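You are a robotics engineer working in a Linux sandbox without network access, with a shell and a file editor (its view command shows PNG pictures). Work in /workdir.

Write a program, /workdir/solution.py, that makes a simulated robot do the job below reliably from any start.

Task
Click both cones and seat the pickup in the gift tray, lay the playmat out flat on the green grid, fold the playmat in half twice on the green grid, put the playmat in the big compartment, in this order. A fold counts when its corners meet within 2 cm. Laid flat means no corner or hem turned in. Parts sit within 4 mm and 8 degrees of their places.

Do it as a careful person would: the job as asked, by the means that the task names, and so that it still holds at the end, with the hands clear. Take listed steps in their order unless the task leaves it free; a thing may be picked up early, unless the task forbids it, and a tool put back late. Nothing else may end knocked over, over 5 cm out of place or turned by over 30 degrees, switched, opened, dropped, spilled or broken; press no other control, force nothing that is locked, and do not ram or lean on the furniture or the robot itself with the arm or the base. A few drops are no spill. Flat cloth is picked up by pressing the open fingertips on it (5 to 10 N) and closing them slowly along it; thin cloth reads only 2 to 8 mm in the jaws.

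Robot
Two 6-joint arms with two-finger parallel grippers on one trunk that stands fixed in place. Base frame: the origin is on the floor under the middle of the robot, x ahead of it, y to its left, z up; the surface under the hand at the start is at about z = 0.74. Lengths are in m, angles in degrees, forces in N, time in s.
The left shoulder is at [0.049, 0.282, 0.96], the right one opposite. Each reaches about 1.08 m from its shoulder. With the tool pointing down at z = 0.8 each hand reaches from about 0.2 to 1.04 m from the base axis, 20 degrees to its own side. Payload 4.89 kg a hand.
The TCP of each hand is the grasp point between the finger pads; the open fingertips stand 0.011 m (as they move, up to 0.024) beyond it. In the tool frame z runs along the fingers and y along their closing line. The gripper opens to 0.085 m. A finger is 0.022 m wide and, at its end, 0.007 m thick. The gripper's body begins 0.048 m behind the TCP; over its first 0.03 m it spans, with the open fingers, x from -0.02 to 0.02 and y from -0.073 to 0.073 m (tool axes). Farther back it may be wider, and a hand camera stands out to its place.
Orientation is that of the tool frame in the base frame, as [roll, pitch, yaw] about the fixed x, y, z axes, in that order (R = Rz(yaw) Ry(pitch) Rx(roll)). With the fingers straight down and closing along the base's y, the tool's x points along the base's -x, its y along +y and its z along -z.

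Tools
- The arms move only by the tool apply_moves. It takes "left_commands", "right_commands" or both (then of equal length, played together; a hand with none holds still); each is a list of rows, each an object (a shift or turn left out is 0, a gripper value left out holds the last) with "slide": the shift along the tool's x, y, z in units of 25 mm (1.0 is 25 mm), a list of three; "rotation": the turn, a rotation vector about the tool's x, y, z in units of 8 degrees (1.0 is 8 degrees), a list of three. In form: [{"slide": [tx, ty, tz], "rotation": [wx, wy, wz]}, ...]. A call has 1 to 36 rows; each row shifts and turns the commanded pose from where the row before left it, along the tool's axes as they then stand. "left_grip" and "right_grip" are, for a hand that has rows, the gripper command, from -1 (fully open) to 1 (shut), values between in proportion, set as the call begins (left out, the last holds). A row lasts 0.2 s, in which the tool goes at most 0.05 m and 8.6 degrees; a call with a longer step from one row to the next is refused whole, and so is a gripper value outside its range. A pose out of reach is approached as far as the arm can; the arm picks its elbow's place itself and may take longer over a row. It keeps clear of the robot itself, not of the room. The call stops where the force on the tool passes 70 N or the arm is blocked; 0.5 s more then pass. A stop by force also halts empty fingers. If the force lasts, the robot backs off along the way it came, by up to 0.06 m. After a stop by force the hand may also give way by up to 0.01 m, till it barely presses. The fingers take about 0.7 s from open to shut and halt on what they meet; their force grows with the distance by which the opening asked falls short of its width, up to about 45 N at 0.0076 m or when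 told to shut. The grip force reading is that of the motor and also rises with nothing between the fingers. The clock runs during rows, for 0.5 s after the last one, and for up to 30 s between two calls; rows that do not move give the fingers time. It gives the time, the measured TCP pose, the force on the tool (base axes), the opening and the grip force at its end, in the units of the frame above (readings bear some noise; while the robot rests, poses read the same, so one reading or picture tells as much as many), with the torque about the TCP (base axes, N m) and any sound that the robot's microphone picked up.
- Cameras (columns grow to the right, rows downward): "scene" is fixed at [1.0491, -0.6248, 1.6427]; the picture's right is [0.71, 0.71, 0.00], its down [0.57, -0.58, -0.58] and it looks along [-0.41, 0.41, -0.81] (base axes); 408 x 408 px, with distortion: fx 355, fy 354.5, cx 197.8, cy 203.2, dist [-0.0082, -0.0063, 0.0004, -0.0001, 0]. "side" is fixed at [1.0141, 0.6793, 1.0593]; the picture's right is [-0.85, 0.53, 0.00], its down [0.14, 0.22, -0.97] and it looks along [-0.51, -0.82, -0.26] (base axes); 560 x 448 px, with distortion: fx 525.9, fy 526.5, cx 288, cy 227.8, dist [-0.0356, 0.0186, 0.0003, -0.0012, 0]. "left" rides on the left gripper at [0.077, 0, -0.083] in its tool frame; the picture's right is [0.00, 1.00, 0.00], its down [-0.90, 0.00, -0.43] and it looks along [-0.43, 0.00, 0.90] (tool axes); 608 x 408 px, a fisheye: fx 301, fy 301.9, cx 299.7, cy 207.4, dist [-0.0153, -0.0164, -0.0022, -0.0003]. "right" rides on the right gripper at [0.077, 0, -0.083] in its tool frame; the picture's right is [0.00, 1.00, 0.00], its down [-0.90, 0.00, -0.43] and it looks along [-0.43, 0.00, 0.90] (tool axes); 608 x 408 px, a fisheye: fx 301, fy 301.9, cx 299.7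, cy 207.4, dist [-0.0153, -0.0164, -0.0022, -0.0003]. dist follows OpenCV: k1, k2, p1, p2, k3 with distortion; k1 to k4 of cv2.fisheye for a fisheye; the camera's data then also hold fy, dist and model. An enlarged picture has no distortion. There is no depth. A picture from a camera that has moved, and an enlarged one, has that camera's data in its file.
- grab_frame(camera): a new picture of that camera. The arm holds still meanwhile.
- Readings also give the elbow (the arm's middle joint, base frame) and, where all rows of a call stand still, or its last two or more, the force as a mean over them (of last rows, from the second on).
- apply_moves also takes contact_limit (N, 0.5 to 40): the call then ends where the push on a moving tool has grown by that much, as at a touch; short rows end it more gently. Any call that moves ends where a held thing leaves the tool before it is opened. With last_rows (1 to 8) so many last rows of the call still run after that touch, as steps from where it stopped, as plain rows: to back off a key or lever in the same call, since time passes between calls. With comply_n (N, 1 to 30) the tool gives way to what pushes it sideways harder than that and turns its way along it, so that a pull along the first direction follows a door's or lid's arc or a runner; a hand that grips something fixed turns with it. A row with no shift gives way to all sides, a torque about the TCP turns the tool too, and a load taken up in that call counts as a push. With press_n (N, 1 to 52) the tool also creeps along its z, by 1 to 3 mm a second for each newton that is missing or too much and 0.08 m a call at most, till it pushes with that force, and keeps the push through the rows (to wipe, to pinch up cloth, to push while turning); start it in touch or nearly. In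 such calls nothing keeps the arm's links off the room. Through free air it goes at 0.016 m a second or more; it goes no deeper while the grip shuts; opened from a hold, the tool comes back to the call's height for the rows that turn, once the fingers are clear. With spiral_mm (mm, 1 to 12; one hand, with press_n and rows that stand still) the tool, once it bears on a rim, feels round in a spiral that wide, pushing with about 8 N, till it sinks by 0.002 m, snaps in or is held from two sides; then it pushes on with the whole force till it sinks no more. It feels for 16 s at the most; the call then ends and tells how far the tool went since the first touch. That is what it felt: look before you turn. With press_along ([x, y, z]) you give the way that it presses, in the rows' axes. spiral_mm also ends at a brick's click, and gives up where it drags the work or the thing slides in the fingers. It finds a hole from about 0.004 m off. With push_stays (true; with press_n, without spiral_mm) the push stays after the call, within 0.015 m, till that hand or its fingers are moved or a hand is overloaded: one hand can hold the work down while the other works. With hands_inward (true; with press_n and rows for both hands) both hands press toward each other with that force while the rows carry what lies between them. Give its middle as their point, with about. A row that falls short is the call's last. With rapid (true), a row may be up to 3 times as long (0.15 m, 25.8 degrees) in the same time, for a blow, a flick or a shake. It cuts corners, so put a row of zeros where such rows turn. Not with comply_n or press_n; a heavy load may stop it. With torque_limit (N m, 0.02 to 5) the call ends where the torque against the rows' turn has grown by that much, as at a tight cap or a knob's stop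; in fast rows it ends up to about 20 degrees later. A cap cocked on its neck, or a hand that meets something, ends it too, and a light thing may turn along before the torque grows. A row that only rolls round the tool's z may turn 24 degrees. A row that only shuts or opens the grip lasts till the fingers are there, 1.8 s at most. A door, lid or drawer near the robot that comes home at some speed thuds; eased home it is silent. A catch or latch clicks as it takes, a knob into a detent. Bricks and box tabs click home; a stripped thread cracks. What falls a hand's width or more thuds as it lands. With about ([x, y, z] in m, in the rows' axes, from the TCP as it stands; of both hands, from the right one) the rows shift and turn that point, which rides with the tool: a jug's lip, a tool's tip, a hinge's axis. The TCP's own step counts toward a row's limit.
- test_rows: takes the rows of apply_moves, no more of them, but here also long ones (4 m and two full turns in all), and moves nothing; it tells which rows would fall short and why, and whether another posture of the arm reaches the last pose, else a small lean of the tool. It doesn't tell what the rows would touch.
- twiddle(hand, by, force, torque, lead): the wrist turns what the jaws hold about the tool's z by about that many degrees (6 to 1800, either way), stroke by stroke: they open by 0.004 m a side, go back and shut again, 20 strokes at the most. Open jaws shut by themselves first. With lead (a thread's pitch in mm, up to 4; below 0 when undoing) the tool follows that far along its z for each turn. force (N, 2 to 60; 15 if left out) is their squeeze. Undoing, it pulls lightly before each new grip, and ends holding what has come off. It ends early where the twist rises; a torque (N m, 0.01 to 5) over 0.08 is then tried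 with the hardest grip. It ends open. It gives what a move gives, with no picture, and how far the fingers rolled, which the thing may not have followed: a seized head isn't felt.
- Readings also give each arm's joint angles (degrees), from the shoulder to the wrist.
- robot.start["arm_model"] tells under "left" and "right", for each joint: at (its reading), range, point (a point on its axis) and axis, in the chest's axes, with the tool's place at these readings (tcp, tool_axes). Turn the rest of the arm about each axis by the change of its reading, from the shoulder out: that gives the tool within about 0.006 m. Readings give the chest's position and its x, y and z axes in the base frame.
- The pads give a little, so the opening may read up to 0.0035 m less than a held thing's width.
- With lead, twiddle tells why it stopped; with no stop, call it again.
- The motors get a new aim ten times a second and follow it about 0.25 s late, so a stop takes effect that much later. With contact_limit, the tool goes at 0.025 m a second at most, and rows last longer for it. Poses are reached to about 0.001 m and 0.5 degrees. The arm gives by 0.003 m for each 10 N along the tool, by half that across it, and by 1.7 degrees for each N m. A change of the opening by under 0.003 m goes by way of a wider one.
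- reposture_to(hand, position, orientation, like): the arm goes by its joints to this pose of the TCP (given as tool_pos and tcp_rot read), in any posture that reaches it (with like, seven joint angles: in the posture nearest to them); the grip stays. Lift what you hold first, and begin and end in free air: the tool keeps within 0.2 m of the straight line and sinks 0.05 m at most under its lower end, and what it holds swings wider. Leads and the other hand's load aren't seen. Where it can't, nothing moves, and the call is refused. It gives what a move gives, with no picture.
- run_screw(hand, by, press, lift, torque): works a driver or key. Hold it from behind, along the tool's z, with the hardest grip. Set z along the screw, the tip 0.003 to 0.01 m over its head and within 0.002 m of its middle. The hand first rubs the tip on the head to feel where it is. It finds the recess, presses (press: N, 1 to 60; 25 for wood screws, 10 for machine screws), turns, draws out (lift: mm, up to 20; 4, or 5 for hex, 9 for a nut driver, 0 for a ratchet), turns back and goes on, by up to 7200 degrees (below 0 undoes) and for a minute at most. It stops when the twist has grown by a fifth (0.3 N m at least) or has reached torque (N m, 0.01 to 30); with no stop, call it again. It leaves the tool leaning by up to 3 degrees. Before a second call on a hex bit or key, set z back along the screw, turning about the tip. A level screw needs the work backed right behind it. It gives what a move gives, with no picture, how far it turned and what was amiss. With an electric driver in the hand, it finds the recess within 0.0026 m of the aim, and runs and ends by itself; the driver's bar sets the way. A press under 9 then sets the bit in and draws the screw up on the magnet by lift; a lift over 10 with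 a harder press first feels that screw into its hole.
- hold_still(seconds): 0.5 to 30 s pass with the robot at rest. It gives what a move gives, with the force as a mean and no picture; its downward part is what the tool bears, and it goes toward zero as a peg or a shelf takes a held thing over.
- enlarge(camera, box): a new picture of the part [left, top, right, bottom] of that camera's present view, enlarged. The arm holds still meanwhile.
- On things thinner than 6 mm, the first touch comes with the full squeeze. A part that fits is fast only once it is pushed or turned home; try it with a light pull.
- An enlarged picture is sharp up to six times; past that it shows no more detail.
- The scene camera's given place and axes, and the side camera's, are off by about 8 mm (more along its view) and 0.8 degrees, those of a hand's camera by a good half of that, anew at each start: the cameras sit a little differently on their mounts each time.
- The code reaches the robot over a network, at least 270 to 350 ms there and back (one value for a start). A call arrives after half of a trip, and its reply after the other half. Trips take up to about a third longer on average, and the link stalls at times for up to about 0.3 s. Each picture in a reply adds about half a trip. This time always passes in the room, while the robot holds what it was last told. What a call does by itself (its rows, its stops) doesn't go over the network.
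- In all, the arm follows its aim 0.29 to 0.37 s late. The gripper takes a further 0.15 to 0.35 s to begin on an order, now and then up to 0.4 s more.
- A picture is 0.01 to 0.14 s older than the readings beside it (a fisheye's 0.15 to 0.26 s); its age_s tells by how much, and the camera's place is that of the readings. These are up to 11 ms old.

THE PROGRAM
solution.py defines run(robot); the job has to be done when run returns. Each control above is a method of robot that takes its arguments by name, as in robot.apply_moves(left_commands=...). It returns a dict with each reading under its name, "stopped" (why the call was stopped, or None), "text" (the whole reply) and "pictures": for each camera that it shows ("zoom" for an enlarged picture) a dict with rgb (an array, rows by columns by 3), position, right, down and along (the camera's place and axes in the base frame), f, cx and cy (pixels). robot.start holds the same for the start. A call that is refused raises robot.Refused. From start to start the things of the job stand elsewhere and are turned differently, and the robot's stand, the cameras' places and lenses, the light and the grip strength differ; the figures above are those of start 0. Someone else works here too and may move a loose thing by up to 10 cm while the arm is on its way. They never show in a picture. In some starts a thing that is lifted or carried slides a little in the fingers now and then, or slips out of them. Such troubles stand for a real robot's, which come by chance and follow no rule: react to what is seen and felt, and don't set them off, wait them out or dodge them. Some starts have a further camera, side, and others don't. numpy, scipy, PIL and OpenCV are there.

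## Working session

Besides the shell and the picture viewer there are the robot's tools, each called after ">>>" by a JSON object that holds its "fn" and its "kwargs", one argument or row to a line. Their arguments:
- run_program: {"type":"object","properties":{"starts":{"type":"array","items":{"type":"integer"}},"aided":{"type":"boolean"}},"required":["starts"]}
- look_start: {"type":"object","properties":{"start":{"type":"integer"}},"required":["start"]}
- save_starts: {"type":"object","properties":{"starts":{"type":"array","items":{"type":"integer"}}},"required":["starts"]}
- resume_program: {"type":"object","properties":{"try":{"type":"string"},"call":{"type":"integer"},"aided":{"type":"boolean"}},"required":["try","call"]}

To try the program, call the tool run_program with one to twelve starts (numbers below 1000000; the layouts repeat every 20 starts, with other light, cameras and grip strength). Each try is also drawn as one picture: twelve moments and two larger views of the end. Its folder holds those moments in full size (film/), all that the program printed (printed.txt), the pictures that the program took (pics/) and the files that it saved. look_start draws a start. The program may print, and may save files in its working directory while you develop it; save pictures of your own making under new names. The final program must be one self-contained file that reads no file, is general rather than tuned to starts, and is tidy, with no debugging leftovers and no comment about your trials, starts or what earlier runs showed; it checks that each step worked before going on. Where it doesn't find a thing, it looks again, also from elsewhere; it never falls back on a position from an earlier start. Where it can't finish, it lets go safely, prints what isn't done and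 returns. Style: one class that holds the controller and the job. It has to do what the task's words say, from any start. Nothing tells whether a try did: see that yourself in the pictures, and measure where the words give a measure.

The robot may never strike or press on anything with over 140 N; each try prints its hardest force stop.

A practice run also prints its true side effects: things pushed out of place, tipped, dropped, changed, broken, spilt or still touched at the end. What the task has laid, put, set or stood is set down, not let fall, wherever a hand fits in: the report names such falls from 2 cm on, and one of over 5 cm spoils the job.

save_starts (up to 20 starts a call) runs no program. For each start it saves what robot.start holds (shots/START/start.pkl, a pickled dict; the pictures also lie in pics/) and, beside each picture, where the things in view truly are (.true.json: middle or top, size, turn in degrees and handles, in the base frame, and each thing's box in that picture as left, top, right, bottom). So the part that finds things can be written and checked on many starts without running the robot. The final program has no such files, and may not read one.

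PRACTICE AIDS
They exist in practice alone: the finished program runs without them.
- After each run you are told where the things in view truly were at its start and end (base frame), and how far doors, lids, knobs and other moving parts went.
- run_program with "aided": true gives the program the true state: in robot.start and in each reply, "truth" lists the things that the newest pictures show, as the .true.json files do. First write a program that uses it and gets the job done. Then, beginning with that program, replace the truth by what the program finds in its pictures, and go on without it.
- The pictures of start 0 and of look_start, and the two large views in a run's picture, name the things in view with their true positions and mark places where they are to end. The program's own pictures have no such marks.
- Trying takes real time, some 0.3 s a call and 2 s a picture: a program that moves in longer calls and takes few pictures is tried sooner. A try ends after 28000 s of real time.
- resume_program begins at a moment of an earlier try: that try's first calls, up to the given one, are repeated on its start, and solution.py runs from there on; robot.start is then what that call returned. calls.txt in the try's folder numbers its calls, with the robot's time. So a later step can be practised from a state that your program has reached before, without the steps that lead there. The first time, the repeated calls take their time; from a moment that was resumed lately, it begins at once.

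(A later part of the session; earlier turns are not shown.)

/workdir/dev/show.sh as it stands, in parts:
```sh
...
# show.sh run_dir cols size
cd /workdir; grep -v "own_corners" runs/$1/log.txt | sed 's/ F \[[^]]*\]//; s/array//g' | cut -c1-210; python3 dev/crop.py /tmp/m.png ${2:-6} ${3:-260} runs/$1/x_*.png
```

>>> {"fn": "run_program", "kwargs": {
  "starts": [20,22,23,24,26,27,28,29,33,36,38,39],
  "aided": true
}}

```text
start 20: the program ran to its end; ended at 386 s after 177 calls; force stops 0; side effects: none; picture: runs/038_start20/film.png
truly, at the start (base frame, m): gift tray middle [0.636, -0.456, 0.76], turned -161.0 degrees; mini pickup middle [0.458, 0.245, 0.753], turned -110.0 degrees; traffic cone middle [0.635, -0.048, 0.76], turned 138.0 degrees; traffic cone middle [0.498, 0.142, 0.76], turned -6.0 degrees; playmat middle [0.842, 0.239, 0.76], its own corners [[0.79, 0.345, 0.745], [0.774, 0.167, 0.746], [0.895, 0.133, 0.778], [0.919, 0.321, 0.745]], 29% lying open; green grid top [0.6, -0.09, 0.74], turned 90.0 degrees; big compartment top [0.648, -0.492, 0.744], turned -161.0 degrees; toy tray middle [0.559, 0.29, 0.746], turned -81.0 degrees; mat tray middle [0.841, 0.243, 0.757], turned -101.0 degrees; red plug middle [0.545, 0.483, 0.746], turned 0.0 degrees
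truly, at the end (base frame, m): gift tray middle [0.633, -0.456, 0.76], turned -161.0 degrees; mini pickup middle [0.596, -0.349, 0.775], turned -161.0 degrees; traffic cone middle [0.522, -0.374, 0.79], turned 138.0 degrees; traffic cone middle [0.669, -0.323, 0.79], turned -7.0 degrees; playmat middle [0.666, -0.515, 0.757], its own corners [[0.641, -0.601, 0.746], [0.618, -0.593, 0.745], [0.622, -0.602, 0.749], [0.62, -0.55, 0.75]], 22% lying open; green grid top [0.6, -0.09, 0.74], turned 90.0 degrees; big compartment top [0.646, -0.493, 0.744], turned -161.0 degrees; yellow plug middle [0.445, 0.478, 0.746], turned 0.0 degrees; black plug middle [0.495, 0.525, 0.746], turned 0.0 degrees; red plug middle [0.545, 0.483, 0.746], turned 0.0 degrees; green plug middle [0.595, 0.508, 0.746], turned 0.0 degrees; toy tray middle [0.559, 0.29, 0.746], turned -81.0 degrees; supply switch middle [0.74, 0.57, 0.815], turned to -12.0 degrees (shut -12.0, open 12.0)
truly, parts that move: supply switch turns from -12 (shut) to 12 (open) degrees: -12 at the start, -12 to -12 on the way, -12 at the end

start 22: the program ran to its end; ended at 384 s after 169 calls; force stops 0; side effects: none; picture: runs/038_start22/film.png
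truly, at the start (base frame, m): gift tray middle [0.624, -0.431, 0.76], turned -109.0 degrees; mini pickup middle [0.47, 0.164, 0.753], turned -56.0 degrees; traffic cone middle [0.464, 0.362, 0.76], turned -154.0 degrees; traffic cone middle [0.427, -0.098, 0.76], turned -95.0 degrees; playmat middle [0.832, 0.215, 0.76], its own corners [[0.763, 0.311, 0.745], [0.777, 0.132, 0.746], [0.902, 0.119, 0.778], [0.894, 0.308, 0.745]], 29% lying open; green grid top [0.6, -0.09, 0.74], turned 90.0 degrees; big compartment top [0.661, -0.444, 0.744], turned -109.0 degrees; toy tray middle [0.565, 0.162, 0.746], turned -90.0 degrees; mat tray middle [0.831, 0.218, 0.757], turned -91.0 degrees
truly, at the end (base frame, m): gift tray middle [0.624, -0.498, 0.76], turned -108.0 degrees; mini pickup middle [0.516, -0.463, 0.775], turned -109.0 degrees; traffic cone middle [0.491, -0.535, 0.79], turned -163.0 degrees; traffic cone middle [0.541, -0.387, 0.79], turned -95.0 degrees; playmat middle [0.576, -0.095, 0.742], its own corners [[0.405, -0.256, 0.741], [0.734, -0.19, 0.744], [0.735, 0.055, 0.742], [0.402, 0.016, 0.75]], 93% lying open; green grid top [0.6, -0.09, 0.74], turned 90.0 degrees; big compartment top [0.661, -0.51, 0.744], turned -108.0 degrees; toy tray middle [0.565, 0.162, 0.746], turned -90.0 degrees
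truly, parts that move: supply switch turns from -12 (shut) to 12 (open) degrees: -12 at the start, -12 to -12 on the way, -12 at the end

start 23: the program ran to its end; ended at 481 s after 223 calls; force stops 0; side effects: none; picture: runs/038_start23/film.png
truly, at the start (base frame, m): gift tray middle [0.718, -0.3, 0.76], turned 165.0 degrees; mini pickup middle [0.546, 0.255, 0.753], turned -139.0 degrees; traffic cone middle [0.531, -0.047, 0.76], turned 118.0 degrees; traffic cone middle [0.669, 0.029, 0.76], turned -146.0 degrees; playmat middle [0.834, 0.337, 0.76], its own corners [[0.755, 0.424, 0.745], [0.788, 0.248, 0.746], [0.914, 0.249, 0.778], [0.885, 0.436, 0.745]], 29% lying open; green grid top [0.7, 0.01, 0.74], turned 90.0 degrees; big compartment top [0.708, -0.337, 0.744], turned 165.0 degrees; toy tray middle [0.642, 0.395, 0.746], turned -89.0 degrees
truly, at the end (base frame, m): gift tray middle [0.719, -0.301, 0.76], turned 165.0 degrees; mini pickup middle [0.748, -0.191, 0.775], turned 166.0 degrees; traffic cone middle [0.672, -0.171, 0.79], turned 119.0 degrees; traffic cone middle [0.823, -0.211, 0.79], turned -145.0 degrees; playmat middle [0.709, -0.323, 0.76], its own corners [[0.649, -0.2, 0.775], [0.739, -0.23, 0.745], [0.694, -0.271, 0.766], [0.724, -0.281, 0.767]], 19% lying open; green grid top [0.7, 0.01, 0.74], turned 90.0 degrees; big compartment top [0.709, -0.338, 0.744], turned 165.0 degrees; yellow plug middle [0.545, 0.577, 0.746], turned 0.0 degrees; black plug middle [0.595, 0.625, 0.746], turned 0.0 degrees; red plug middle [0.645, 0.582, 0.746], turned 0.0 degrees; toy tray middle [0.642, 0.395, 0.746], turned -89.0 degrees; green plug middle [0.695, 0.607, 0.746], turned 0.0 degrees
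truly, parts that move: supply switch turns from -12 (shut) to 12 (open) degrees: -12 at the start, -12 to -12 on the way, -12 at the end

start 24: the program ran to its end; ended at 371 s after 179 calls; force stops 0; side effects: none; picture: runs/038_start24/film.png
truly, at the start (base frame, m): gift tray middle [0.599, -0.481, 0.76], turned -149.0 degrees; mini pickup middle [0.625, 0.15, 0.753], turned -100.0 degrees; traffic cone middle [0.472, 0.492, 0.76], turned 62.0 degrees; traffic cone middle [0.623, 0.017, 0.76], turned -91.0 degrees; playmat middle [0.78, 0.327, 0.76], its own corners [[0.709, 0.421, 0.745], [0.726, 0.243, 0.746], [0.852, 0.232, 0.778], [0.84, 0.421, 0.745]], 29% lying open; green grid top [0.6, 0.01, 0.74], turned 90.0 degrees; big compartment top [0.619, -0.514, 0.744], turned -149.0 degrees; mat tray middle [0.779, 0.33, 0.757], turned -90.0 degrees; toy tray middle [0.507, 0.379, 0.746], turned -70.0 degrees; supply switch middle [0.741, 0.67, 0.815], turned to -12.0 degrees (shut -12.0, open 12.0); red plug middle [0.545, 0.582, 0.746], turned 0.0 degrees; green plug middle [0.595, 0.607, 0.746], turned 0.0 degrees; yellow plug middle [0.445, 0.577, 0.746], turned 0.0 degrees; black plug middle [0.495, 0.625, 0.746], turned 0.0 degrees
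truly, at the end (base frame, m): gift tray middle [0.6, -0.482, 0.76], turned -149.0 degrees; mini pickup middle [0.542, -0.385, 0.775], turned -147.0 degrees; traffic cone middle [0.474, -0.424, 0.79], turned 135.0 degrees; traffic cone middle [0.608, -0.344, 0.79], turned -91.0 degrees; playmat middle [0.669, -0.537, 0.758], its own corners [[0.638, -0.622, 0.746], [0.649, -0.598, 0.748], [0.638, -0.63, 0.758], [0.589, -0.566, 0.745]], 22% lying open; green grid top [0.6, 0.01, 0.74], turned 90.0 degrees; big compartment top [0.619, -0.515, 0.744], turned -149.0 degrees; yellow plug middle [0.445, 0.577, 0.746], turned 0.0 degrees; black plug middle [0.495, 0.625, 0.746], turned 0.0 degrees; red plug middle [0.545, 0.582, 0.746], turned 0.0 degrees; toy tray middle [0.507, 0.379, 0.746], turned -70.0 degrees; green plug middle [0.595, 0.607, 0.746], turned 0.0 degrees; supply switch middle [0.741, 0.67, 0.815], turned to -12.0 degrees (shut -12.0, open 12.0)
truly, parts that move: supply switch turns from -12 (shut) to 12 (open) degrees: -12 at the start, -12 to -12 on the way, -12 at the end

start 26: the program ran to its end; ended at 385 s after 182 calls; force stops 0; side effects: none; picture: runs/038_start26/film.png
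truly, at the start (base frame, m): gift tray middle [0.682, -0.251, 0.76], turned -31.0 degrees; mini pickup middle [0.471, 0.204, 0.753], turned -97.0 degrees; traffic cone middle [0.629, -0.016, 0.76], turned -57.0 degrees; traffic cone middle [0.513, 0.023, 0.76], turned 76.0 degrees; playmat middle [0.857, 0.272, 0.76], its own corners [[0.796, 0.373, 0.745], [0.795, 0.194, 0.746], [0.919, 0.17, 0.778], [0.926, 0.36, 0.745]], 29% lying open; green grid top [0.65, -0.04, 0.74], turned 90.0 degrees; big compartment top [0.702, -0.218, 0.744], turned -31.0 degrees; toy tray middle [0.601, 0.331, 0.746], turned -78.0 degrees; mat tray middle [0.856, 0.275, 0.757], turned -96.0 degrees; red plug middle [0.595, 0.532, 0.746], turned 0.0 degrees; yellow plug middle [0.495, 0.527, 0.746], turned 0.0 degrees; green plug middle [0.645, 0.557, 0.746], turned 0.0 degrees; black plug middle [0.545, 0.575, 0.746], turned 0.0 degrees
truly, at the end (base frame, m): gift tray middle [0.683, -0.25, 0.76], turned -30.0 degrees; mini pickup middle [0.625, -0.348, 0.775], turned -31.0 degrees; traffic cone middle [0.558, -0.31, 0.79], turned -56.0 degrees; traffic cone middle [0.693, -0.388, 0.79], turned 77.0 degrees; playmat middle [0.701, -0.121, 0.759], its own corners [[0.646, 0.035, 0.741], [0.742, -0.088, 0.741], [0.725, -0.115, 0.769], [0.689, -0.044, 0.765]], 29% lying open; green grid top [0.65, -0.04, 0.74], turned 90.0 degrees; big compartment top [0.703, -0.217, 0.744], turned -30.0 degrees; yellow plug middle [0.495, 0.527, 0.746], turned 0.0 degrees; black plug middle [0.545, 0.575, 0.746], turned 0.0 degrees; red plug middle [0.595, 0.532, 0.746], turned 0.0 degrees; green plug middle [0.645, 0.557, 0.746], turned 0.0 degrees; toy tray middle [0.601, 0.331, 0.746],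 turned -78.0 degrees; supply switch middle [0.791, 0.62, 0.815], turned to -12.0 degrees (shut -12.0, open 12.0)
truly, parts that move: supply switch turns from -12 (shut) to 12 (open) degrees: -12 at the start, -12 to -12 on the way, -12 at the end

start 27: the program ran to its end; ended at 399 s after 185 calls; force stops 0; side effects: none; picture: runs/038_start27/film.png
truly, at the start (base frame, m): gift tray middle [0.651, -0.385, 0.76], turned 20.0 degrees; mini pickup middle [0.582, -0.022, 0.753], turned -90.0 degrees; traffic cone middle [0.669, -0.146, 0.76], turned -173.0 degrees; traffic cone middle [0.611, -0.144, 0.76], turned -142.0 degrees; playmat middle [0.863, 0.142, 0.76], its own corners [[0.829, 0.255, 0.745], [0.784, 0.082, 0.746], [0.898, 0.028, 0.778], [0.952, 0.21, 0.745]], 29% lying open; green grid top [0.65, -0.14, 0.74], turned 90.0 degrees; big compartment top [0.638, -0.349, 0.744], turned 20.0 degrees; toy tray middle [0.64, 0.241, 0.746], turned -86.0 degrees; red plug middle [0.595, 0.433, 0.746], turned 0.0 degrees; mat tray middle [0.863, 0.145, 0.757], turned -110.0 degrees; green plug middle [0.645, 0.458, 0.746], turned 0.0 degrees; yellow plug middle [0.495, 0.428, 0.746], turned 0.0 degrees; black plug middle [0.545, 0.475, 0.746], turned 0.0 degrees; supply switch middle [0.79, 0.52, 0.815], turned to -12.0 degrees (shut -12.0, open 12.0)
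truly, at the end (base frame, m): gift tray middle [0.654, -0.57, 0.76], turned 21.0 degrees; mini pickup middle [0.693, -0.677, 0.775], turned 20.0 degrees; traffic cone middle [0.621, -0.704, 0.79], turned -170.0 degrees; traffic cone middle [0.767, -0.649, 0.79], turned -140.0 degrees; playmat middle [0.619, -0.157, 0.743], its own corners [[0.794, 0.004, 0.741], [0.475, -0.067, 0.741], [0.444, -0.302, 0.741], [0.772, -0.268, 0.751]], 94% lying open; green grid top [0.65, -0.14, 0.74], turned 90.0 degrees; big compartment top [0.64, -0.534, 0.744], turned 21.0 degrees; toy tray middle [0.64, 0.241, 0.746], turned -86.0 degrees; mat tray middle [0.863, 0.144, 0.757], turned -110.0 degrees
truly, parts that move: supply switch turns from -12 (shut) to 12 (open) degrees: -12 at the start, -12 to -12 on the way, -12 at the end

start 28: the program ran to its end; ended at 352 s after 169 calls; force stops 0; side effects: none; picture: runs/038_start28/film.png
truly, at the start (base frame, m): gift tray middle [0.597, -0.21, 0.76], turned -105.0 degrees; mini pickup middle [0.534, 0.012, 0.753], turned 41.0 degrees; traffic cone middle [0.488, 0.31, 0.76], turned -104.0 degrees; traffic cone middle [0.542, 0.101, 0.76], turned 13.0 degrees; playmat middle [0.819, 0.234, 0.76], its own corners [[0.737, 0.319, 0.745], [0.777, 0.145, 0.746], [0.902, 0.149, 0.778], [0.867, 0.335, 0.745]], 29% lying open; green grid top [0.6, -0.09, 0.74], turned 90.0 degrees; big compartment top [0.634, -0.22, 0.744], turned -105.0 degrees; supply switch middle [0.74, 0.57, 0.815], turned to -12.0 degrees (shut -12.0, open 12.0); green plug middle [0.595, 0.508, 0.746], turned 0.0 degrees; red plug middle [0.545, 0.483, 0.746], turned 0.0 degrees; toy tray middle [0.593, 0.247, 0.746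], turned -90.0 degrees; black plug middle [0.495, 0.525, 0.746], turned 0.0 degrees; mat tray middle [0.818, 0.237, 0.757], turned -83.0 degrees; yellow plug middle [0.445, 0.478, 0.746], turned 0.0 degrees
truly, at the end (base frame, m): gift tray middle [0.596, -0.49, 0.76], turned -105.0 degrees; mini pickup middle [0.487, -0.461, 0.775], turned -105.0 degrees; traffic cone middle [0.466, -0.536, 0.79], turned -101.0 degrees; traffic cone middle [0.506, -0.386, 0.79], turned 4.0 degrees; playmat middle [0.542, -0.116, 0.743], its own corners [[0.712, 0.055, 0.745], [0.375, -0.014, 0.749], [0.377, -0.268, 0.747], [0.709, -0.214, 0.741]], 92% lying open; green grid top [0.6, -0.09, 0.74], turned 90.0 degrees; big compartment top [0.633, -0.5, 0.744], turned -105.0 degrees; toy tray middle [0.593, 0.247, 0.746], turned -90.0 degrees
truly, parts that move: supply switch turns from -12 (shut) to 12 (open) degrees: -12 at the start, -12 to -12 on the way, -12 at the end

start 29: the program ran to its end; ended at 335 s after 158 calls; force stops 0; side effects: none; picture: runs/038_start29/film.png
truly, at the start (base frame, m): gift tray middle [0.599, -0.516, 0.76], turned -143.0 degrees; mini pickup middle [0.507, 0.151, 0.753], turned 2.0 degrees; traffic cone middle [0.423, -0.006, 0.76], turned -140.0 degrees; traffic cone middle [0.424, 0.362, 0.76], turned -148.0 degrees; playmat middle [0.782, 0.261, 0.76], its own corners [[0.674, 0.309, 0.745], [0.775, 0.162, 0.746], [0.89, 0.212, 0.778], [0.789, 0.372, 0.745]], 29% lying open; green grid top [0.55, -0.04, 0.74], turned 90.0 degrees; big compartment top [0.622, -0.546, 0.744], turned -143.0 degrees; toy tray middle [0.524, 0.281, 0.746], turned -99.0 degrees; mat tray middle [0.779, 0.263, 0.757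], turned -61.0 degrees; red plug middle [0.495, 0.532, 0.746], turned 0.0 degrees; green plug middle [0.545, 0.557, 0.746], turned 0.0 degrees; yellow plug middle [0.395, 0.527, 0.746], turned 0.0 degrees; supply switch middle [0.691, 0.62, 0.815], turned to -12.0 degrees (shut -12.0, open 12.0)
truly, at the end (base frame, m): gift tray middle [0.599, -0.516, 0.76], turned -143.0 degrees; mini pickup middle [0.53, -0.425, 0.775], turned -143.0 degrees; traffic cone middle [0.593, -0.378, 0.79], turned -139.0 degrees; traffic cone middle [0.468, -0.471, 0.79], turned -147.0 degrees; playmat middle [0.517, -0.062, 0.742], its own corners [[0.696, 0.092, 0.741], [0.357, 0.027, 0.741], [0.344, -0.204, 0.744], [0.697, -0.2, 0.743]], 96% lying open; green grid top [0.55, -0.04, 0.74], turned 90.0 degrees; big compartment top [0.622, -0.547, 0.744], turned -143.0 degrees; toy tray middle [0.524, 0.281, 0.746], turned -99.0 degrees
truly, parts that move: supply switch turns from -12 (shut) to 12 (open) degrees: -12 at the start, -12 to -12 on the way, -12 at the end

start 33: the program ran to its end; ended at 418 s after 197 calls; force stops 0; side effects: none; picture: runs/038_start33/film.png
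truly, at the start (base frame, m): gift tray middle [0.678, -0.476, 0.76], turned -108.0 degrees; mini pickup middle [0.532, 0.322, 0.753], turned -39.0 degrees; traffic cone middle [0.452, -0.113, 0.76], turned 28.0 degrees; traffic cone middle [0.642, -0.023, 0.76], turned 37.0 degrees; playmat middle [0.749, 0.145, 0.76], its own corners [[0.692, 0.248, 0.745], [0.683, 0.07, 0.746], [0.805, 0.04, 0.778], [0.822, 0.229, 0.745]], 28% lying open; green grid top [0.6, -0.14, 0.74], turned 90.0 degrees; big compartment top [0.715, -0.488, 0.744], turned -108.0 degrees; mat tray middle [0.748, 0.148, 0.757], turned -99.0 degrees; toy tray middle [0.544, 0.162, 0.746], turned -87.0 degrees; supply switch middle [0.741, 0.52, 0.815], turned to -12.0 degrees (shut -12.0, open 12.0); red plug middle [0.545, 0.432, 0.746], turned 0.0 degrees; green plug middle [0.595, 0.457, 0.746], turned 0.0 degrees; yellow plug middle [0.445, 0.427, 0.746], turned 0.0 degrees; black plug middle [0.495, 0.475, 0.746], turned 0.0 degrees
truly, at the end (base frame, m): gift tray middle [0.679, -0.547, 0.76], turned -108.0 degrees; mini pickup middle [0.571, -0.511, 0.775], turned -108.0 degrees; traffic cone middle [0.595, -0.438, 0.79], turned 28.0 degrees; traffic cone middle [0.547, -0.586, 0.79], turned 44.0 degrees; playmat middle [0.597, -0.163, 0.743], its own corners [[0.746, -0.035, 0.758], [0.459, -0.018, 0.755], [0.415, -0.303, 0.742], [0.767, -0.302, 0.752]], 95% lying open; green grid top [0.6, -0.14, 0.74], turned 90.0 degrees; big compartment top [0.716, -0.559, 0.744], turned -108.0 degrees; toy tray middle [0.544, 0.162, 0.746], turned -87.0 degrees; mat tray middle [0.748, 0.148, 0.757], turned -99.0 degrees
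truly, parts that move: supply switch turns from -12 (shut) to 12 (open) degrees: -12 at the start, -12 to -12 on the way, -12 at the end

start 36: the program ran to its end; ended at 397 s after 184 calls; force stops 0; side effects: none; picture: runs/038_start36/film.png
truly, at the start (base frame, m): gift tray middle [0.657, -0.196, 0.76], turned -171.0 degrees; mini pickup middle [0.496, 0.271, 0.753], turned -15.0 degrees; traffic cone middle [0.673, 0.199, 0.76], turned 109.0 degrees; traffic cone middle [0.483, -0.048, 0.76], turned 108.0 degrees; playmat middle [0.888, 0.286, 0.76], its own corners [[0.792, 0.355, 0.745], [0.861, 0.19, 0.746], [0.984, 0.216, 0.778], [0.918, 0.393, 0.745]], 29% lying open; green grid top [0.65, 0.01, 0.74], turned 90.0 degrees; big compartment top [0.663, -0.234, 0.744], turned -171.0 degrees; toy tray middle [0.628, 0.345, 0.746], turned -81.0 degrees; yellow plug middle [0.495, 0.577, 0.746], turned 0.0 degrees; red plug middle [0.595, 0.582, 0.746], turned 0.0 degrees; black plug middle [0.545, 0.625, 0.746], turned 0.0 degrees; green plug middle [0.645, 0.607, 0.746], turned 0.0 degrees
truly, at the end (base frame, m): gift tray middle [0.657, -0.408, 0.76], turned -171.0 degrees; mini pickup middle [0.638, -0.296, 0.775], turned -171.0 degrees; traffic cone middle [0.562, -0.307, 0.79], turned 118.0 degrees; traffic cone middle [0.716, -0.283, 0.79], turned 108.0 degrees; playmat middle [0.625, -0.036, 0.743], its own corners [[0.793, 0.073, 0.744], [0.464, 0.086, 0.756], [0.457, -0.191, 0.741], [0.791, -0.117, 0.741]], 94% lying open; green grid top [0.65, 0.01, 0.74], turned 90.0 degrees; big compartment top [0.663, -0.446, 0.744], turned -171.0 degrees; toy tray middle [0.628, 0.345, 0.746], turned -81.0 degrees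; mat tray middle [0.886, 0.288, 0.757], turned -73.0 degrees
truly, parts that move: supply switch turns from -12 (shut) to 12 (open) degrees: -12 at the start, -12 to -12 on the way, -12 at the end

start 38: the program ran to its end; ended at 405 s after 185 calls; force stops 0; side effects: none; picture: runs/038_start38/film.png
truly, at the start (base frame, m): gift tray middle [0.571, -0.51, 0.76], turned -77.0 degrees; mini pickup middle [0.542, -0.018, 0.753], turned -29.0 degrees; traffic cone middle [0.418, -0.051, 0.76], turned -96.0 degrees; traffic cone middle [0.475, 0.314, 0.764], turned -24.0 degrees; playmat middle [0.719, 0.188, 0.76], its own corners [[0.628, 0.263, 0.745], [0.687, 0.094, 0.746], [0.811, 0.113, 0.778], [0.755, 0.294, 0.745]], 29% lying open; green grid top [0.55, -0.09, 0.74], turned 90.0 degrees; big compartment top [0.608, -0.501, 0.744], turned -77.0 degrees; mat tray middle [0.717, 0.191, 0.757], turned -76.0 degrees; toy tray middle [0.498, 0.282, 0.746], turned -74.0 degrees; red plug middle [0.495, 0.483, 0.746], turned 0.0 degrees; green plug middle [0.545, 0.508, 0.746], turned 0.0 degrees; supply switch middle [0.69, 0.57, 0.815], turned to -12.0 degrees (shut -12.0, open 12.0)
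truly, at the end (base frame, m): gift tray middle [0.571, -0.51, 0.76], turned -77.0 degrees; mini pickup middle [0.46, -0.537, 0.775], turned -77.0 degrees; traffic cone middle [0.478, -0.612, 0.79], turned -97.0 degrees; traffic cone middle [0.442, -0.46, 0.79], turned 17.0 degrees; playmat middle [0.574, -0.119, 0.745], its own corners [[0.729, 0.03, 0.746], [0.504, 0.013, 0.748], [0.529, -0.259, 0.751], [0.67, -0.235, 0.741]], 64% lying open; green grid top [0.55, -0.09, 0.74], turned 90.0 degrees; big compartment top [0.608, -0.501, 0.744], turned -77.0 degrees; toy tray middle [0.498, 0.282, 0.746], turned -74.0 degrees; mat tray middle [0.717, 0.191, 0.757], turned -76.0 degrees
truly, parts that move: supply switch turns from -12 (shut) to 12 (open) degrees: -12 at the start, -12 to -12 on the way, -12 at the end

start 39: the program ran to its end; ended at 438 s after 208 calls; force stops 0; side effects: none; picture: runs/038_start39/film.png
truly, at the start (base frame, m): gift tray middle [0.73, -0.484, 0.76], turned -173.0 degrees; mini pickup middle [0.669, 0.293, 0.757], turned -95.0 degrees; traffic cone middle [0.67, 0.211, 0.764], turned -77.0 degrees; traffic cone middle [0.578, 0.064, 0.76], turned -94.0 degrees; playmat middle [0.887, 0.205, 0.76], its own corners [[0.864, 0.321, 0.745], [0.802, 0.153, 0.746], [0.91, 0.089, 0.778], [0.981, 0.264, 0.745]], 29% lying open; green grid top [0.7, -0.09, 0.74], turned 90.0 degrees; big compartment top [0.734, -0.523, 0.744], turned -173.0 degrees; toy tray middle [0.673, 0.295, 0.746], turned -80.0 degrees
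truly, at the end (base frame, m): gift tray middle [0.725, -0.488, 0.76], turned -174.0 degrees; mini pickup middle [0.713, -0.377, 0.775], turned -174.0 degrees; traffic cone middle [0.79, -0.366, 0.79], turned -77.0 degrees; traffic cone middle [0.635, -0.383, 0.79], turned -97.0 degrees; playmat middle [0.727, -0.523, 0.754], its own corners [[0.679, -0.614, 0.745], [0.673, -0.589, 0.747], [0.697, -0.561, 0.745], [0.663, -0.573, 0.746]], 24% lying open; green grid top [0.7, -0.09, 0.74], turned 90.0 degrees; big compartment top [0.729, -0.526, 0.744], turned -174.0 degrees; yellow plug middle [0.545, 0.478, 0.746], turned 0.0 degrees; black plug middle [0.595, 0.525, 0.746], turned 0.0 degrees; red plug middle [0.645, 0.483, 0.746], turned 0.0 degrees; green plug middle [0.695, 0.508, 0.746], turned 0.0 degrees; toy tray middle [0.673, 0.295, 0.746], turned -80.0 degrees
truly, parts that move: supply switch turns from -12 (shut) to 12 (open) degrees: -12 at the start, -12 to -12 on the way, -12 at the end
```

```bash
cd /workdir; for s in 20 22 23 24 26 27 28 29 33 36 38 39; do echo "== $s"; grep -h "flatness\|GIVE\|FAILED\|SLIP\|END\|Error\|wall [0-9]* [A-Z]" runs/038_start$s/log.txt | sed 's/array//g' | cut -c1-190; done
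```

```text
== 20
176.5 flatness [ 0.564 -0.111 26.565] [0.32  0.215] 0.531 [0.065 0.06  0.01  0.   ] -0.001 -0.004
224.8 flatness [ 0.585 -0.134  1.854] [0.371 0.306] 1.001 [0.066 0.057 0.058 0.057] 0.02 -0.01
END gaps {'AB': 24, 'AC': 19, 'AD': 55, 'BC': 11, 'BD': 43, 'CD': 52} in tray [[0.044, 0.138], [0.063, 0.123], [0.062, 0.133], [0.046, 0.083]]
wall 1517 Tue Dec 22 18:54:26 2026
== 22
177.6 flatness [ 0.579 -0.116 29.119] [0.337 0.186] 0.454 [ 0.056  0.059 -0.     0.   ] -0.001 -0.006
225.3 flatness [ 0.583 -0.123 -2.637] [0.37  0.292] 0.918 [0.039 0.058 0.059 0.026] -0.0 -0.007
245.3 SLIP stopped in row 2 (left hand): the held thing left the tool; the commanded pose is now the measured one
247.0 GIVE UP stopped in row 2 (left hand): the held thing left the tool; the commanded pose is now the measured one [0.0, 0.0026]
254.8 flatness [ 0.594 -0.128 -0.699] [0.358 0.294] 0.918 [0.039 0.044 0.057 0.029] -0.001 -0.024
305.3 flatness [ 0.567 -0.087 89.184] [0.449 0.3  ] 1.054 [-0.001 -0.001  0.062  0.047] -0.001 -0.003
353.6 flatness [  0.573  -0.053 -88.504] [0.381 0.362] 1.035 [ 0.054  0.054 -0.001  0.055] -0.001 -0.0
373.1 SLIP stopped in row 2 (right hand): the held thing left the tool; the commanded pose is now the measured one
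374.8 GIVE UP stopped in row 2 (right hand): the held thing left the tool; the commanded pose is now the measured one [0.0026, 0.0005]
FLAT FAILED the playmat could not be laid flat
382.3 flatness [  0.574  -0.056 -86.769] [0.388 0.357] 1.013 [0.029 0.059 0.042 0.051] -0.001 -0.003
wall 1433 Tue Dec 22 18:53:04 2026
== 23
183.7 flatness [ 0.658  0.003 29.632] [0.329 0.167] 0.411 [0.064 0.027 0.069 0.   ] -0.001 -0.01
231.1 flatness [ 0.69  -0.028  1.608] [0.364 0.23 ] 0.727 [0.046 0.028 0.025 0.051] -0.001 -0.019
279.2 flatness [  0.676  -0.017 -88.831] [0.358 0.28 ] 0.877 [0.061 0.039 0.02  0.06 ] -0.001 -0.024
326.1 flatness [ 0.704 -0.009 87.6  ] [0.365 0.305] 1.014 [0.06  0.062 0.058 0.05 ] 0.022 -0.025
END gaps {'AB': 99, 'AC': 85, 'AD': 111, 'BC': 64, 'BD': 58, 'CD': 32} in tray [[0.095, -0.079], [-0.0, -0.073], [0.033, -0.022], [0.001, -0.02]]
wall 1751 Tue Dec 22 18:59:22 2026
== 24
184.3 flatness [ 0.566  0.    28.424] [0.33  0.211] 0.5 [0.065 0.059 0.019 0.   ] -0.001 -0.003
230.4 flatness [ 0.577 -0.027  0.   ] [0.364 0.305] 0.994 [0.062 0.052 0.057 0.057] 0.022 -0.005
END gaps {'AB': 26, 'AC': 14, 'AD': 74, 'BC': 35, 'BD': 68, 'CD': 82} in tray [[0.04, 0.141], [0.018, 0.126], [0.044, 0.148], [0.053, 0.068]]
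wall 1513 Tue Dec 22 18:54:23 2026
== 26
163.9 flatness [ 0.611 -0.053 20.456] [0.337 0.199] 0.499 [0.065 0.058 0.018 0.012] -0.001 -0.009
209.6 flatness [ 0.607 -0.078 88.657] [0.363 0.299] 0.958 [0.049 0.06  0.059 0.052] 0.022 -0.011
226.3 flatness [  0.603  -0.08  -89.176] [0.36  0.307] 0.973 [0.059 0.052 0.059 0.06 ] 0.022 -0.008
END gaps {'AB': 156, 'AC': 172, 'AD': 93, 'BC': 42, 'BD': 73, 'CD': 80} in tray [[-0.175, 0.226], [-0.03, 0.169], [-0.031, 0.137], [-0.098, 0.18]]
wall 1593 Tue Dec 22 18:55:43 2026
== 27
171.1 flatness [ 0.622 -0.166 25.839] [0.331 0.172] 0.373 [0.065 0.047 0.014 0.   ] -0.001 -0.006
215.2 flatness [ 0.625 -0.187  0.732] [0.37  0.298] 0.944 [0.063 0.039 0.058 0.049] -0.0 0.0
260.6 flatness [ 0.634 -0.193 -2.09 ] [0.365 0.297] 0.961 [0.053 0.038 0.058 0.05 ] -0.0 -0.01
306.9 flatness [ 0.635 -0.209  0.   ] [0.363 0.298] 0.943 [0.057 0.025 0.059 0.05 ] -0.001 -0.012
352.8 flatness [ 0.625 -0.159  3.888] [0.372 0.307] 0.973 [0.065 0.036 0.057 0.036] 0.006 -0.001
FLAT FAILED the playmat could not be laid flat
397.9 flatness [ 0.622 -0.156  2.426] [0.367 0.309] 0.954 [0.064 0.037 0.056 0.029] -0.0 0.001
wall 1442 Tue Dec 22 18:54:08 2026
== 28
189.6 flatness [ 0.568 -0.112 29.168] [0.334 0.19 ] 0.42 [0.05  0.059 0.014 0.   ] -0.001 -0.003
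217.2 GIVE UP stopped in row 3 (left hand): the force on the tool changed by as much as was asked; the commanded pose now lies on the row's line, as far along as the tool got [0.0007, 0.0024
234.9 flatness [ 0.569 -0.112  1.746] [0.362 0.172] 0.408 [0.023 0.032 0.059 0.043] -0.001 0.002
281.9 flatness [ 0.615 -0.1   87.955] [0.365 0.292] 0.95 [0.065 0.033 0.051 0.05 ] -0.001 -0.034
286.7 GIVE UP None [0.0441, 0.0445]
292.6 flatness [ 0.616 -0.1   88.766] [0.368 0.29 ] 0.951 [0.064 0.033 0.05  0.05 ] -0.001 -0.034
297.6 GIVE UP None [0.045, 0.044]
303.5 flatness [ 0.614 -0.101 87.709] [0.365 0.293] 0.949 [0.064 0.033 0.05  0.05 ] -0.001 -0.034
FLAT FAILED the playmat could not be laid flat
350.5 flatness [ 0.544 -0.109  3.18 ] [0.355 0.308] 0.934 [0.066 0.034 0.059 0.047] 0.008 0.025
wall 1383 Tue Dec 22 18:52:12 2026
== 29
187.9 flatness [ 0.505 -0.04  18.275] [0.335 0.165] 0.379 [ 0.065  0.034 -0.    -0.001] -0.001 -0.011
231.8 flatness [ 0.547 -0.078  0.345] [0.367 0.298] 0.96 [0.059 0.041 0.059 0.056] 0.022 -0.024
249.9 flatness [ 0.564 -0.088  0.   ] [0.37  0.298] 0.977 [0.063 0.037 0.058 0.056] 0.023 -0.011
268.9 flatness [ 0.593 -0.11  -1.412] [0.372 0.296] 0.969 [0.062 0.034 0.058 0.056] 0.021 0.022
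284.8 GIVE UP None [0.0012, 0.0024]
291.8 flatness [ 0.591 -0.11   1.169] [0.37  0.299] 0.967 [0.061 0.041 0.052 0.046] 0.023 0.014
FLAT FAILED the playmat could not be laid flat
333.4 flatness [ 0.519 -0.06   0.   ] [0.362 0.308] 0.967 [0.063 0.059 0.056 0.034] 0.0 0.001
wall 1101 Tue Dec 22 18:48:32 2026
== 33
67.9 SLIP stopped in row 12 (right hand): the held thing left the tool; the commanded pose is now the measured one
192.4 flatness [ 0.572 -0.138 37.747] [0.336 0.177] 0.393 [0.066 0.049 0.013 0.   ] -0.001 -0.007
240.8 flatness [ 0.59  -0.183  0.   ] [0.364 0.302] 0.963 [0.042 0.055 0.058 0.048] 0.006 -0.018
285.5 flatness [ 0.553 -0.165  0.   ] [0.347 0.301] 0.898 [0.037 0.055 0.049 0.029] -0.001 0.011
331.2 flatness [ 0.605 -0.159 -4.456] [0.357 0.299] 0.924 [0.034 0.046 0.059 0.044] -0.001 -0.029
371.1 flatness [ 0.557 -0.162  3.389] [0.356 0.298] 0.913 [0.039 0.055 0.055 0.03 ] -0.001 0.003
FLAT FAILED the playmat could not be laid flat
416.2 flatness [ 0.599 -0.166 -3.84 ] [0.364 0.299] 0.966 [0.039 0.056 0.058 0.044] 0.007 -0.026
wall 1550 Tue Dec 22 18:56:00 2026
== 36
173.9 flatness [ 0.61   0.003 21.448] [0.333 0.153] 0.363 [0.057 0.037 0.011 0.   ] -0.001 -0.009
234.7 flatness [ 0.639 -0.052  0.843] [0.356 0.295] 0.86 [0.042 0.014 0.058 0.051] -0.001 -0.019
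254.2 SLIP stopped in row 2 (left hand): the held thing left the tool; the commanded pose is now the measured one
255.8 GIVE UP stopped in row 2 (left hand): the held thing left the tool; the commanded pose is now the measured one [0.0002, 0.0021]
262.2 flatness [ 0.636 -0.043  4.014] [0.351 0.291] 0.867 [0.041 0.019 0.056 0.044] -0.0 -0.017
304.7 flatness [ 0.62  -0.007  4.635] [0.365 0.305] 0.984 [0.063 0.058 0.057 0.039] 0.004 0.003
349.4 flatness [ 0.628 -0.026 -1.854] [0.365 0.302] 0.982 [0.055 0.038 0.059 0.044] 0.008 -0.005
FLAT FAILED the playmat could not be laid flat
395.3 flatness [ 0.623 -0.037  1.964] [0.36  0.299] 0.943 [0.041 0.028 0.058 0.044] -0.001 -0.004
wall 1412 Tue Dec 22 18:53:43 2026
== 38
187.0 flatness [ 0.528 -0.116 32.31 ] [0.343 0.191] 0.409 [0.061 0.059 0.018 0.   ] -0.001 -0.004
230.3 flatness [ 0.54 -0.13  0.  ] [0.372 0.304] 0.952 [0.063 0.037 0.058 0.05 ] -0.001 -0.014
259.3 GIVE UP None [0.0022, 0.0026]
270.9 flatness [ 0.614 -0.121 89.241] [0.301 0.261] 0.675 [0.041 0.066 0.053 0.025] -0.001 -0.013
317.7 flatness [ 0.542 -0.134  0.   ] [0.359 0.307] 0.969 [0.057 0.048 0.056 0.049] 0.005 -0.023
359.3 flatness [ 0.562 -0.141  2.974] [0.347 0.312] 0.947 [0.052 0.036 0.056 0.049] -0.001 -0.017
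391.9 GIVE UP None [0.0022, 0.002]
FLAT FAILED the playmat could not be laid flat
403.5 flatness [ 0.598 -0.115 85.16 ] [0.313 0.238] 0.646 [0.044 0.061 0.039 0.024] -0.001 -0.03
wall 1565 Tue Dec 22 18:55:15 2026
== 39
88.9 SLIP stopped in row 11 (right hand): the held thing left the tool; the commanded pose is now the measured one
225.5 flatness [ 0.651 -0.108 21.477] [0.336 0.174] 0.401 [0.068 0.043 0.006 0.004] -0.001 -0.0
272.0 flatness [ 0.689 -0.154  0.409] [0.372 0.296] 0.962 [0.063 0.04  0.06  0.051] 0.024 -0.014
290.3 flatness [ 0.697 -0.161  0.   ] [0.37  0.307] 1.018 [0.063 0.06  0.059 0.051] 0.024 -0.006
END gaps {'AB': 26, 'AC': 56, 'AD': 44, 'BC': 37, 'BD': 19, 'CD': 36} in tray [[0.063, 0.121], [0.066, 0.096], [0.039, 0.071], [0.074, 0.079]]
wall 1514 Tue Dec 22 18:55:24 2026
```

```bash
cd /workdir; cat dev/crop.py; python3 dev/crop.py /tmp/m.png 5 330 $(for s in 20 23 24 26 39; do ls runs/038_start$s/x_*scan.png | tail -1; done) $(for s in 20 23 24 26 39; do ls runs/038_start$s/x_*fold1.png; done) $(for s in 20 23 24 26 39; do ls runs/038_start$s/x_*fold2.png; done)  $(for s in 20 23 24 26 39; do ls runs/038_start$s/x_99*.png; done)
```

```text
import sys,cv2,numpy as np
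out,cols,size=sys.argv[1],int(sys.argv[2]),int(sys.argv[3])
tiles=[]
for f in sys.argv[4:]:
    im=cv2.imread(f)
    if im is None: im=np.zeros((size,size,3),np.uint8)
    elif im.shape[:2]!=(608,608):
        m=(im[...,2]>250)&(im[...,1]<5)&(im[...,0]<5)
        if m.any():
            v,u=np.nonzero(m); cv,cu=(v.min()+v.max())//2,(u.min()+u.max())//2; r=max(np.ptp(v),np.ptp(u))//2+18
            im=cv2.copyMakeBorder(im,r,r,r,r,0)[cv:cv+2*r,cu:cu+2*r]
    im=cv2.resize(im,(size,size),interpolation=cv2.INTER_AREA if im.shape[0]>size else cv2.INTER_CUBIC)
    cv2.putText(im,f.split('start')[-1].replace('/x_',' ')[:-4],(2,11),0,0.4,(255,0,255))
    tiles.append(im)
while len(tiles)%cols: tiles.append(tiles[0]*0)
cv2.imwrite(out,np.vstack([np.hstack(tiles[i:i+cols]) for i in range(0,len(tiles),cols)]))
```

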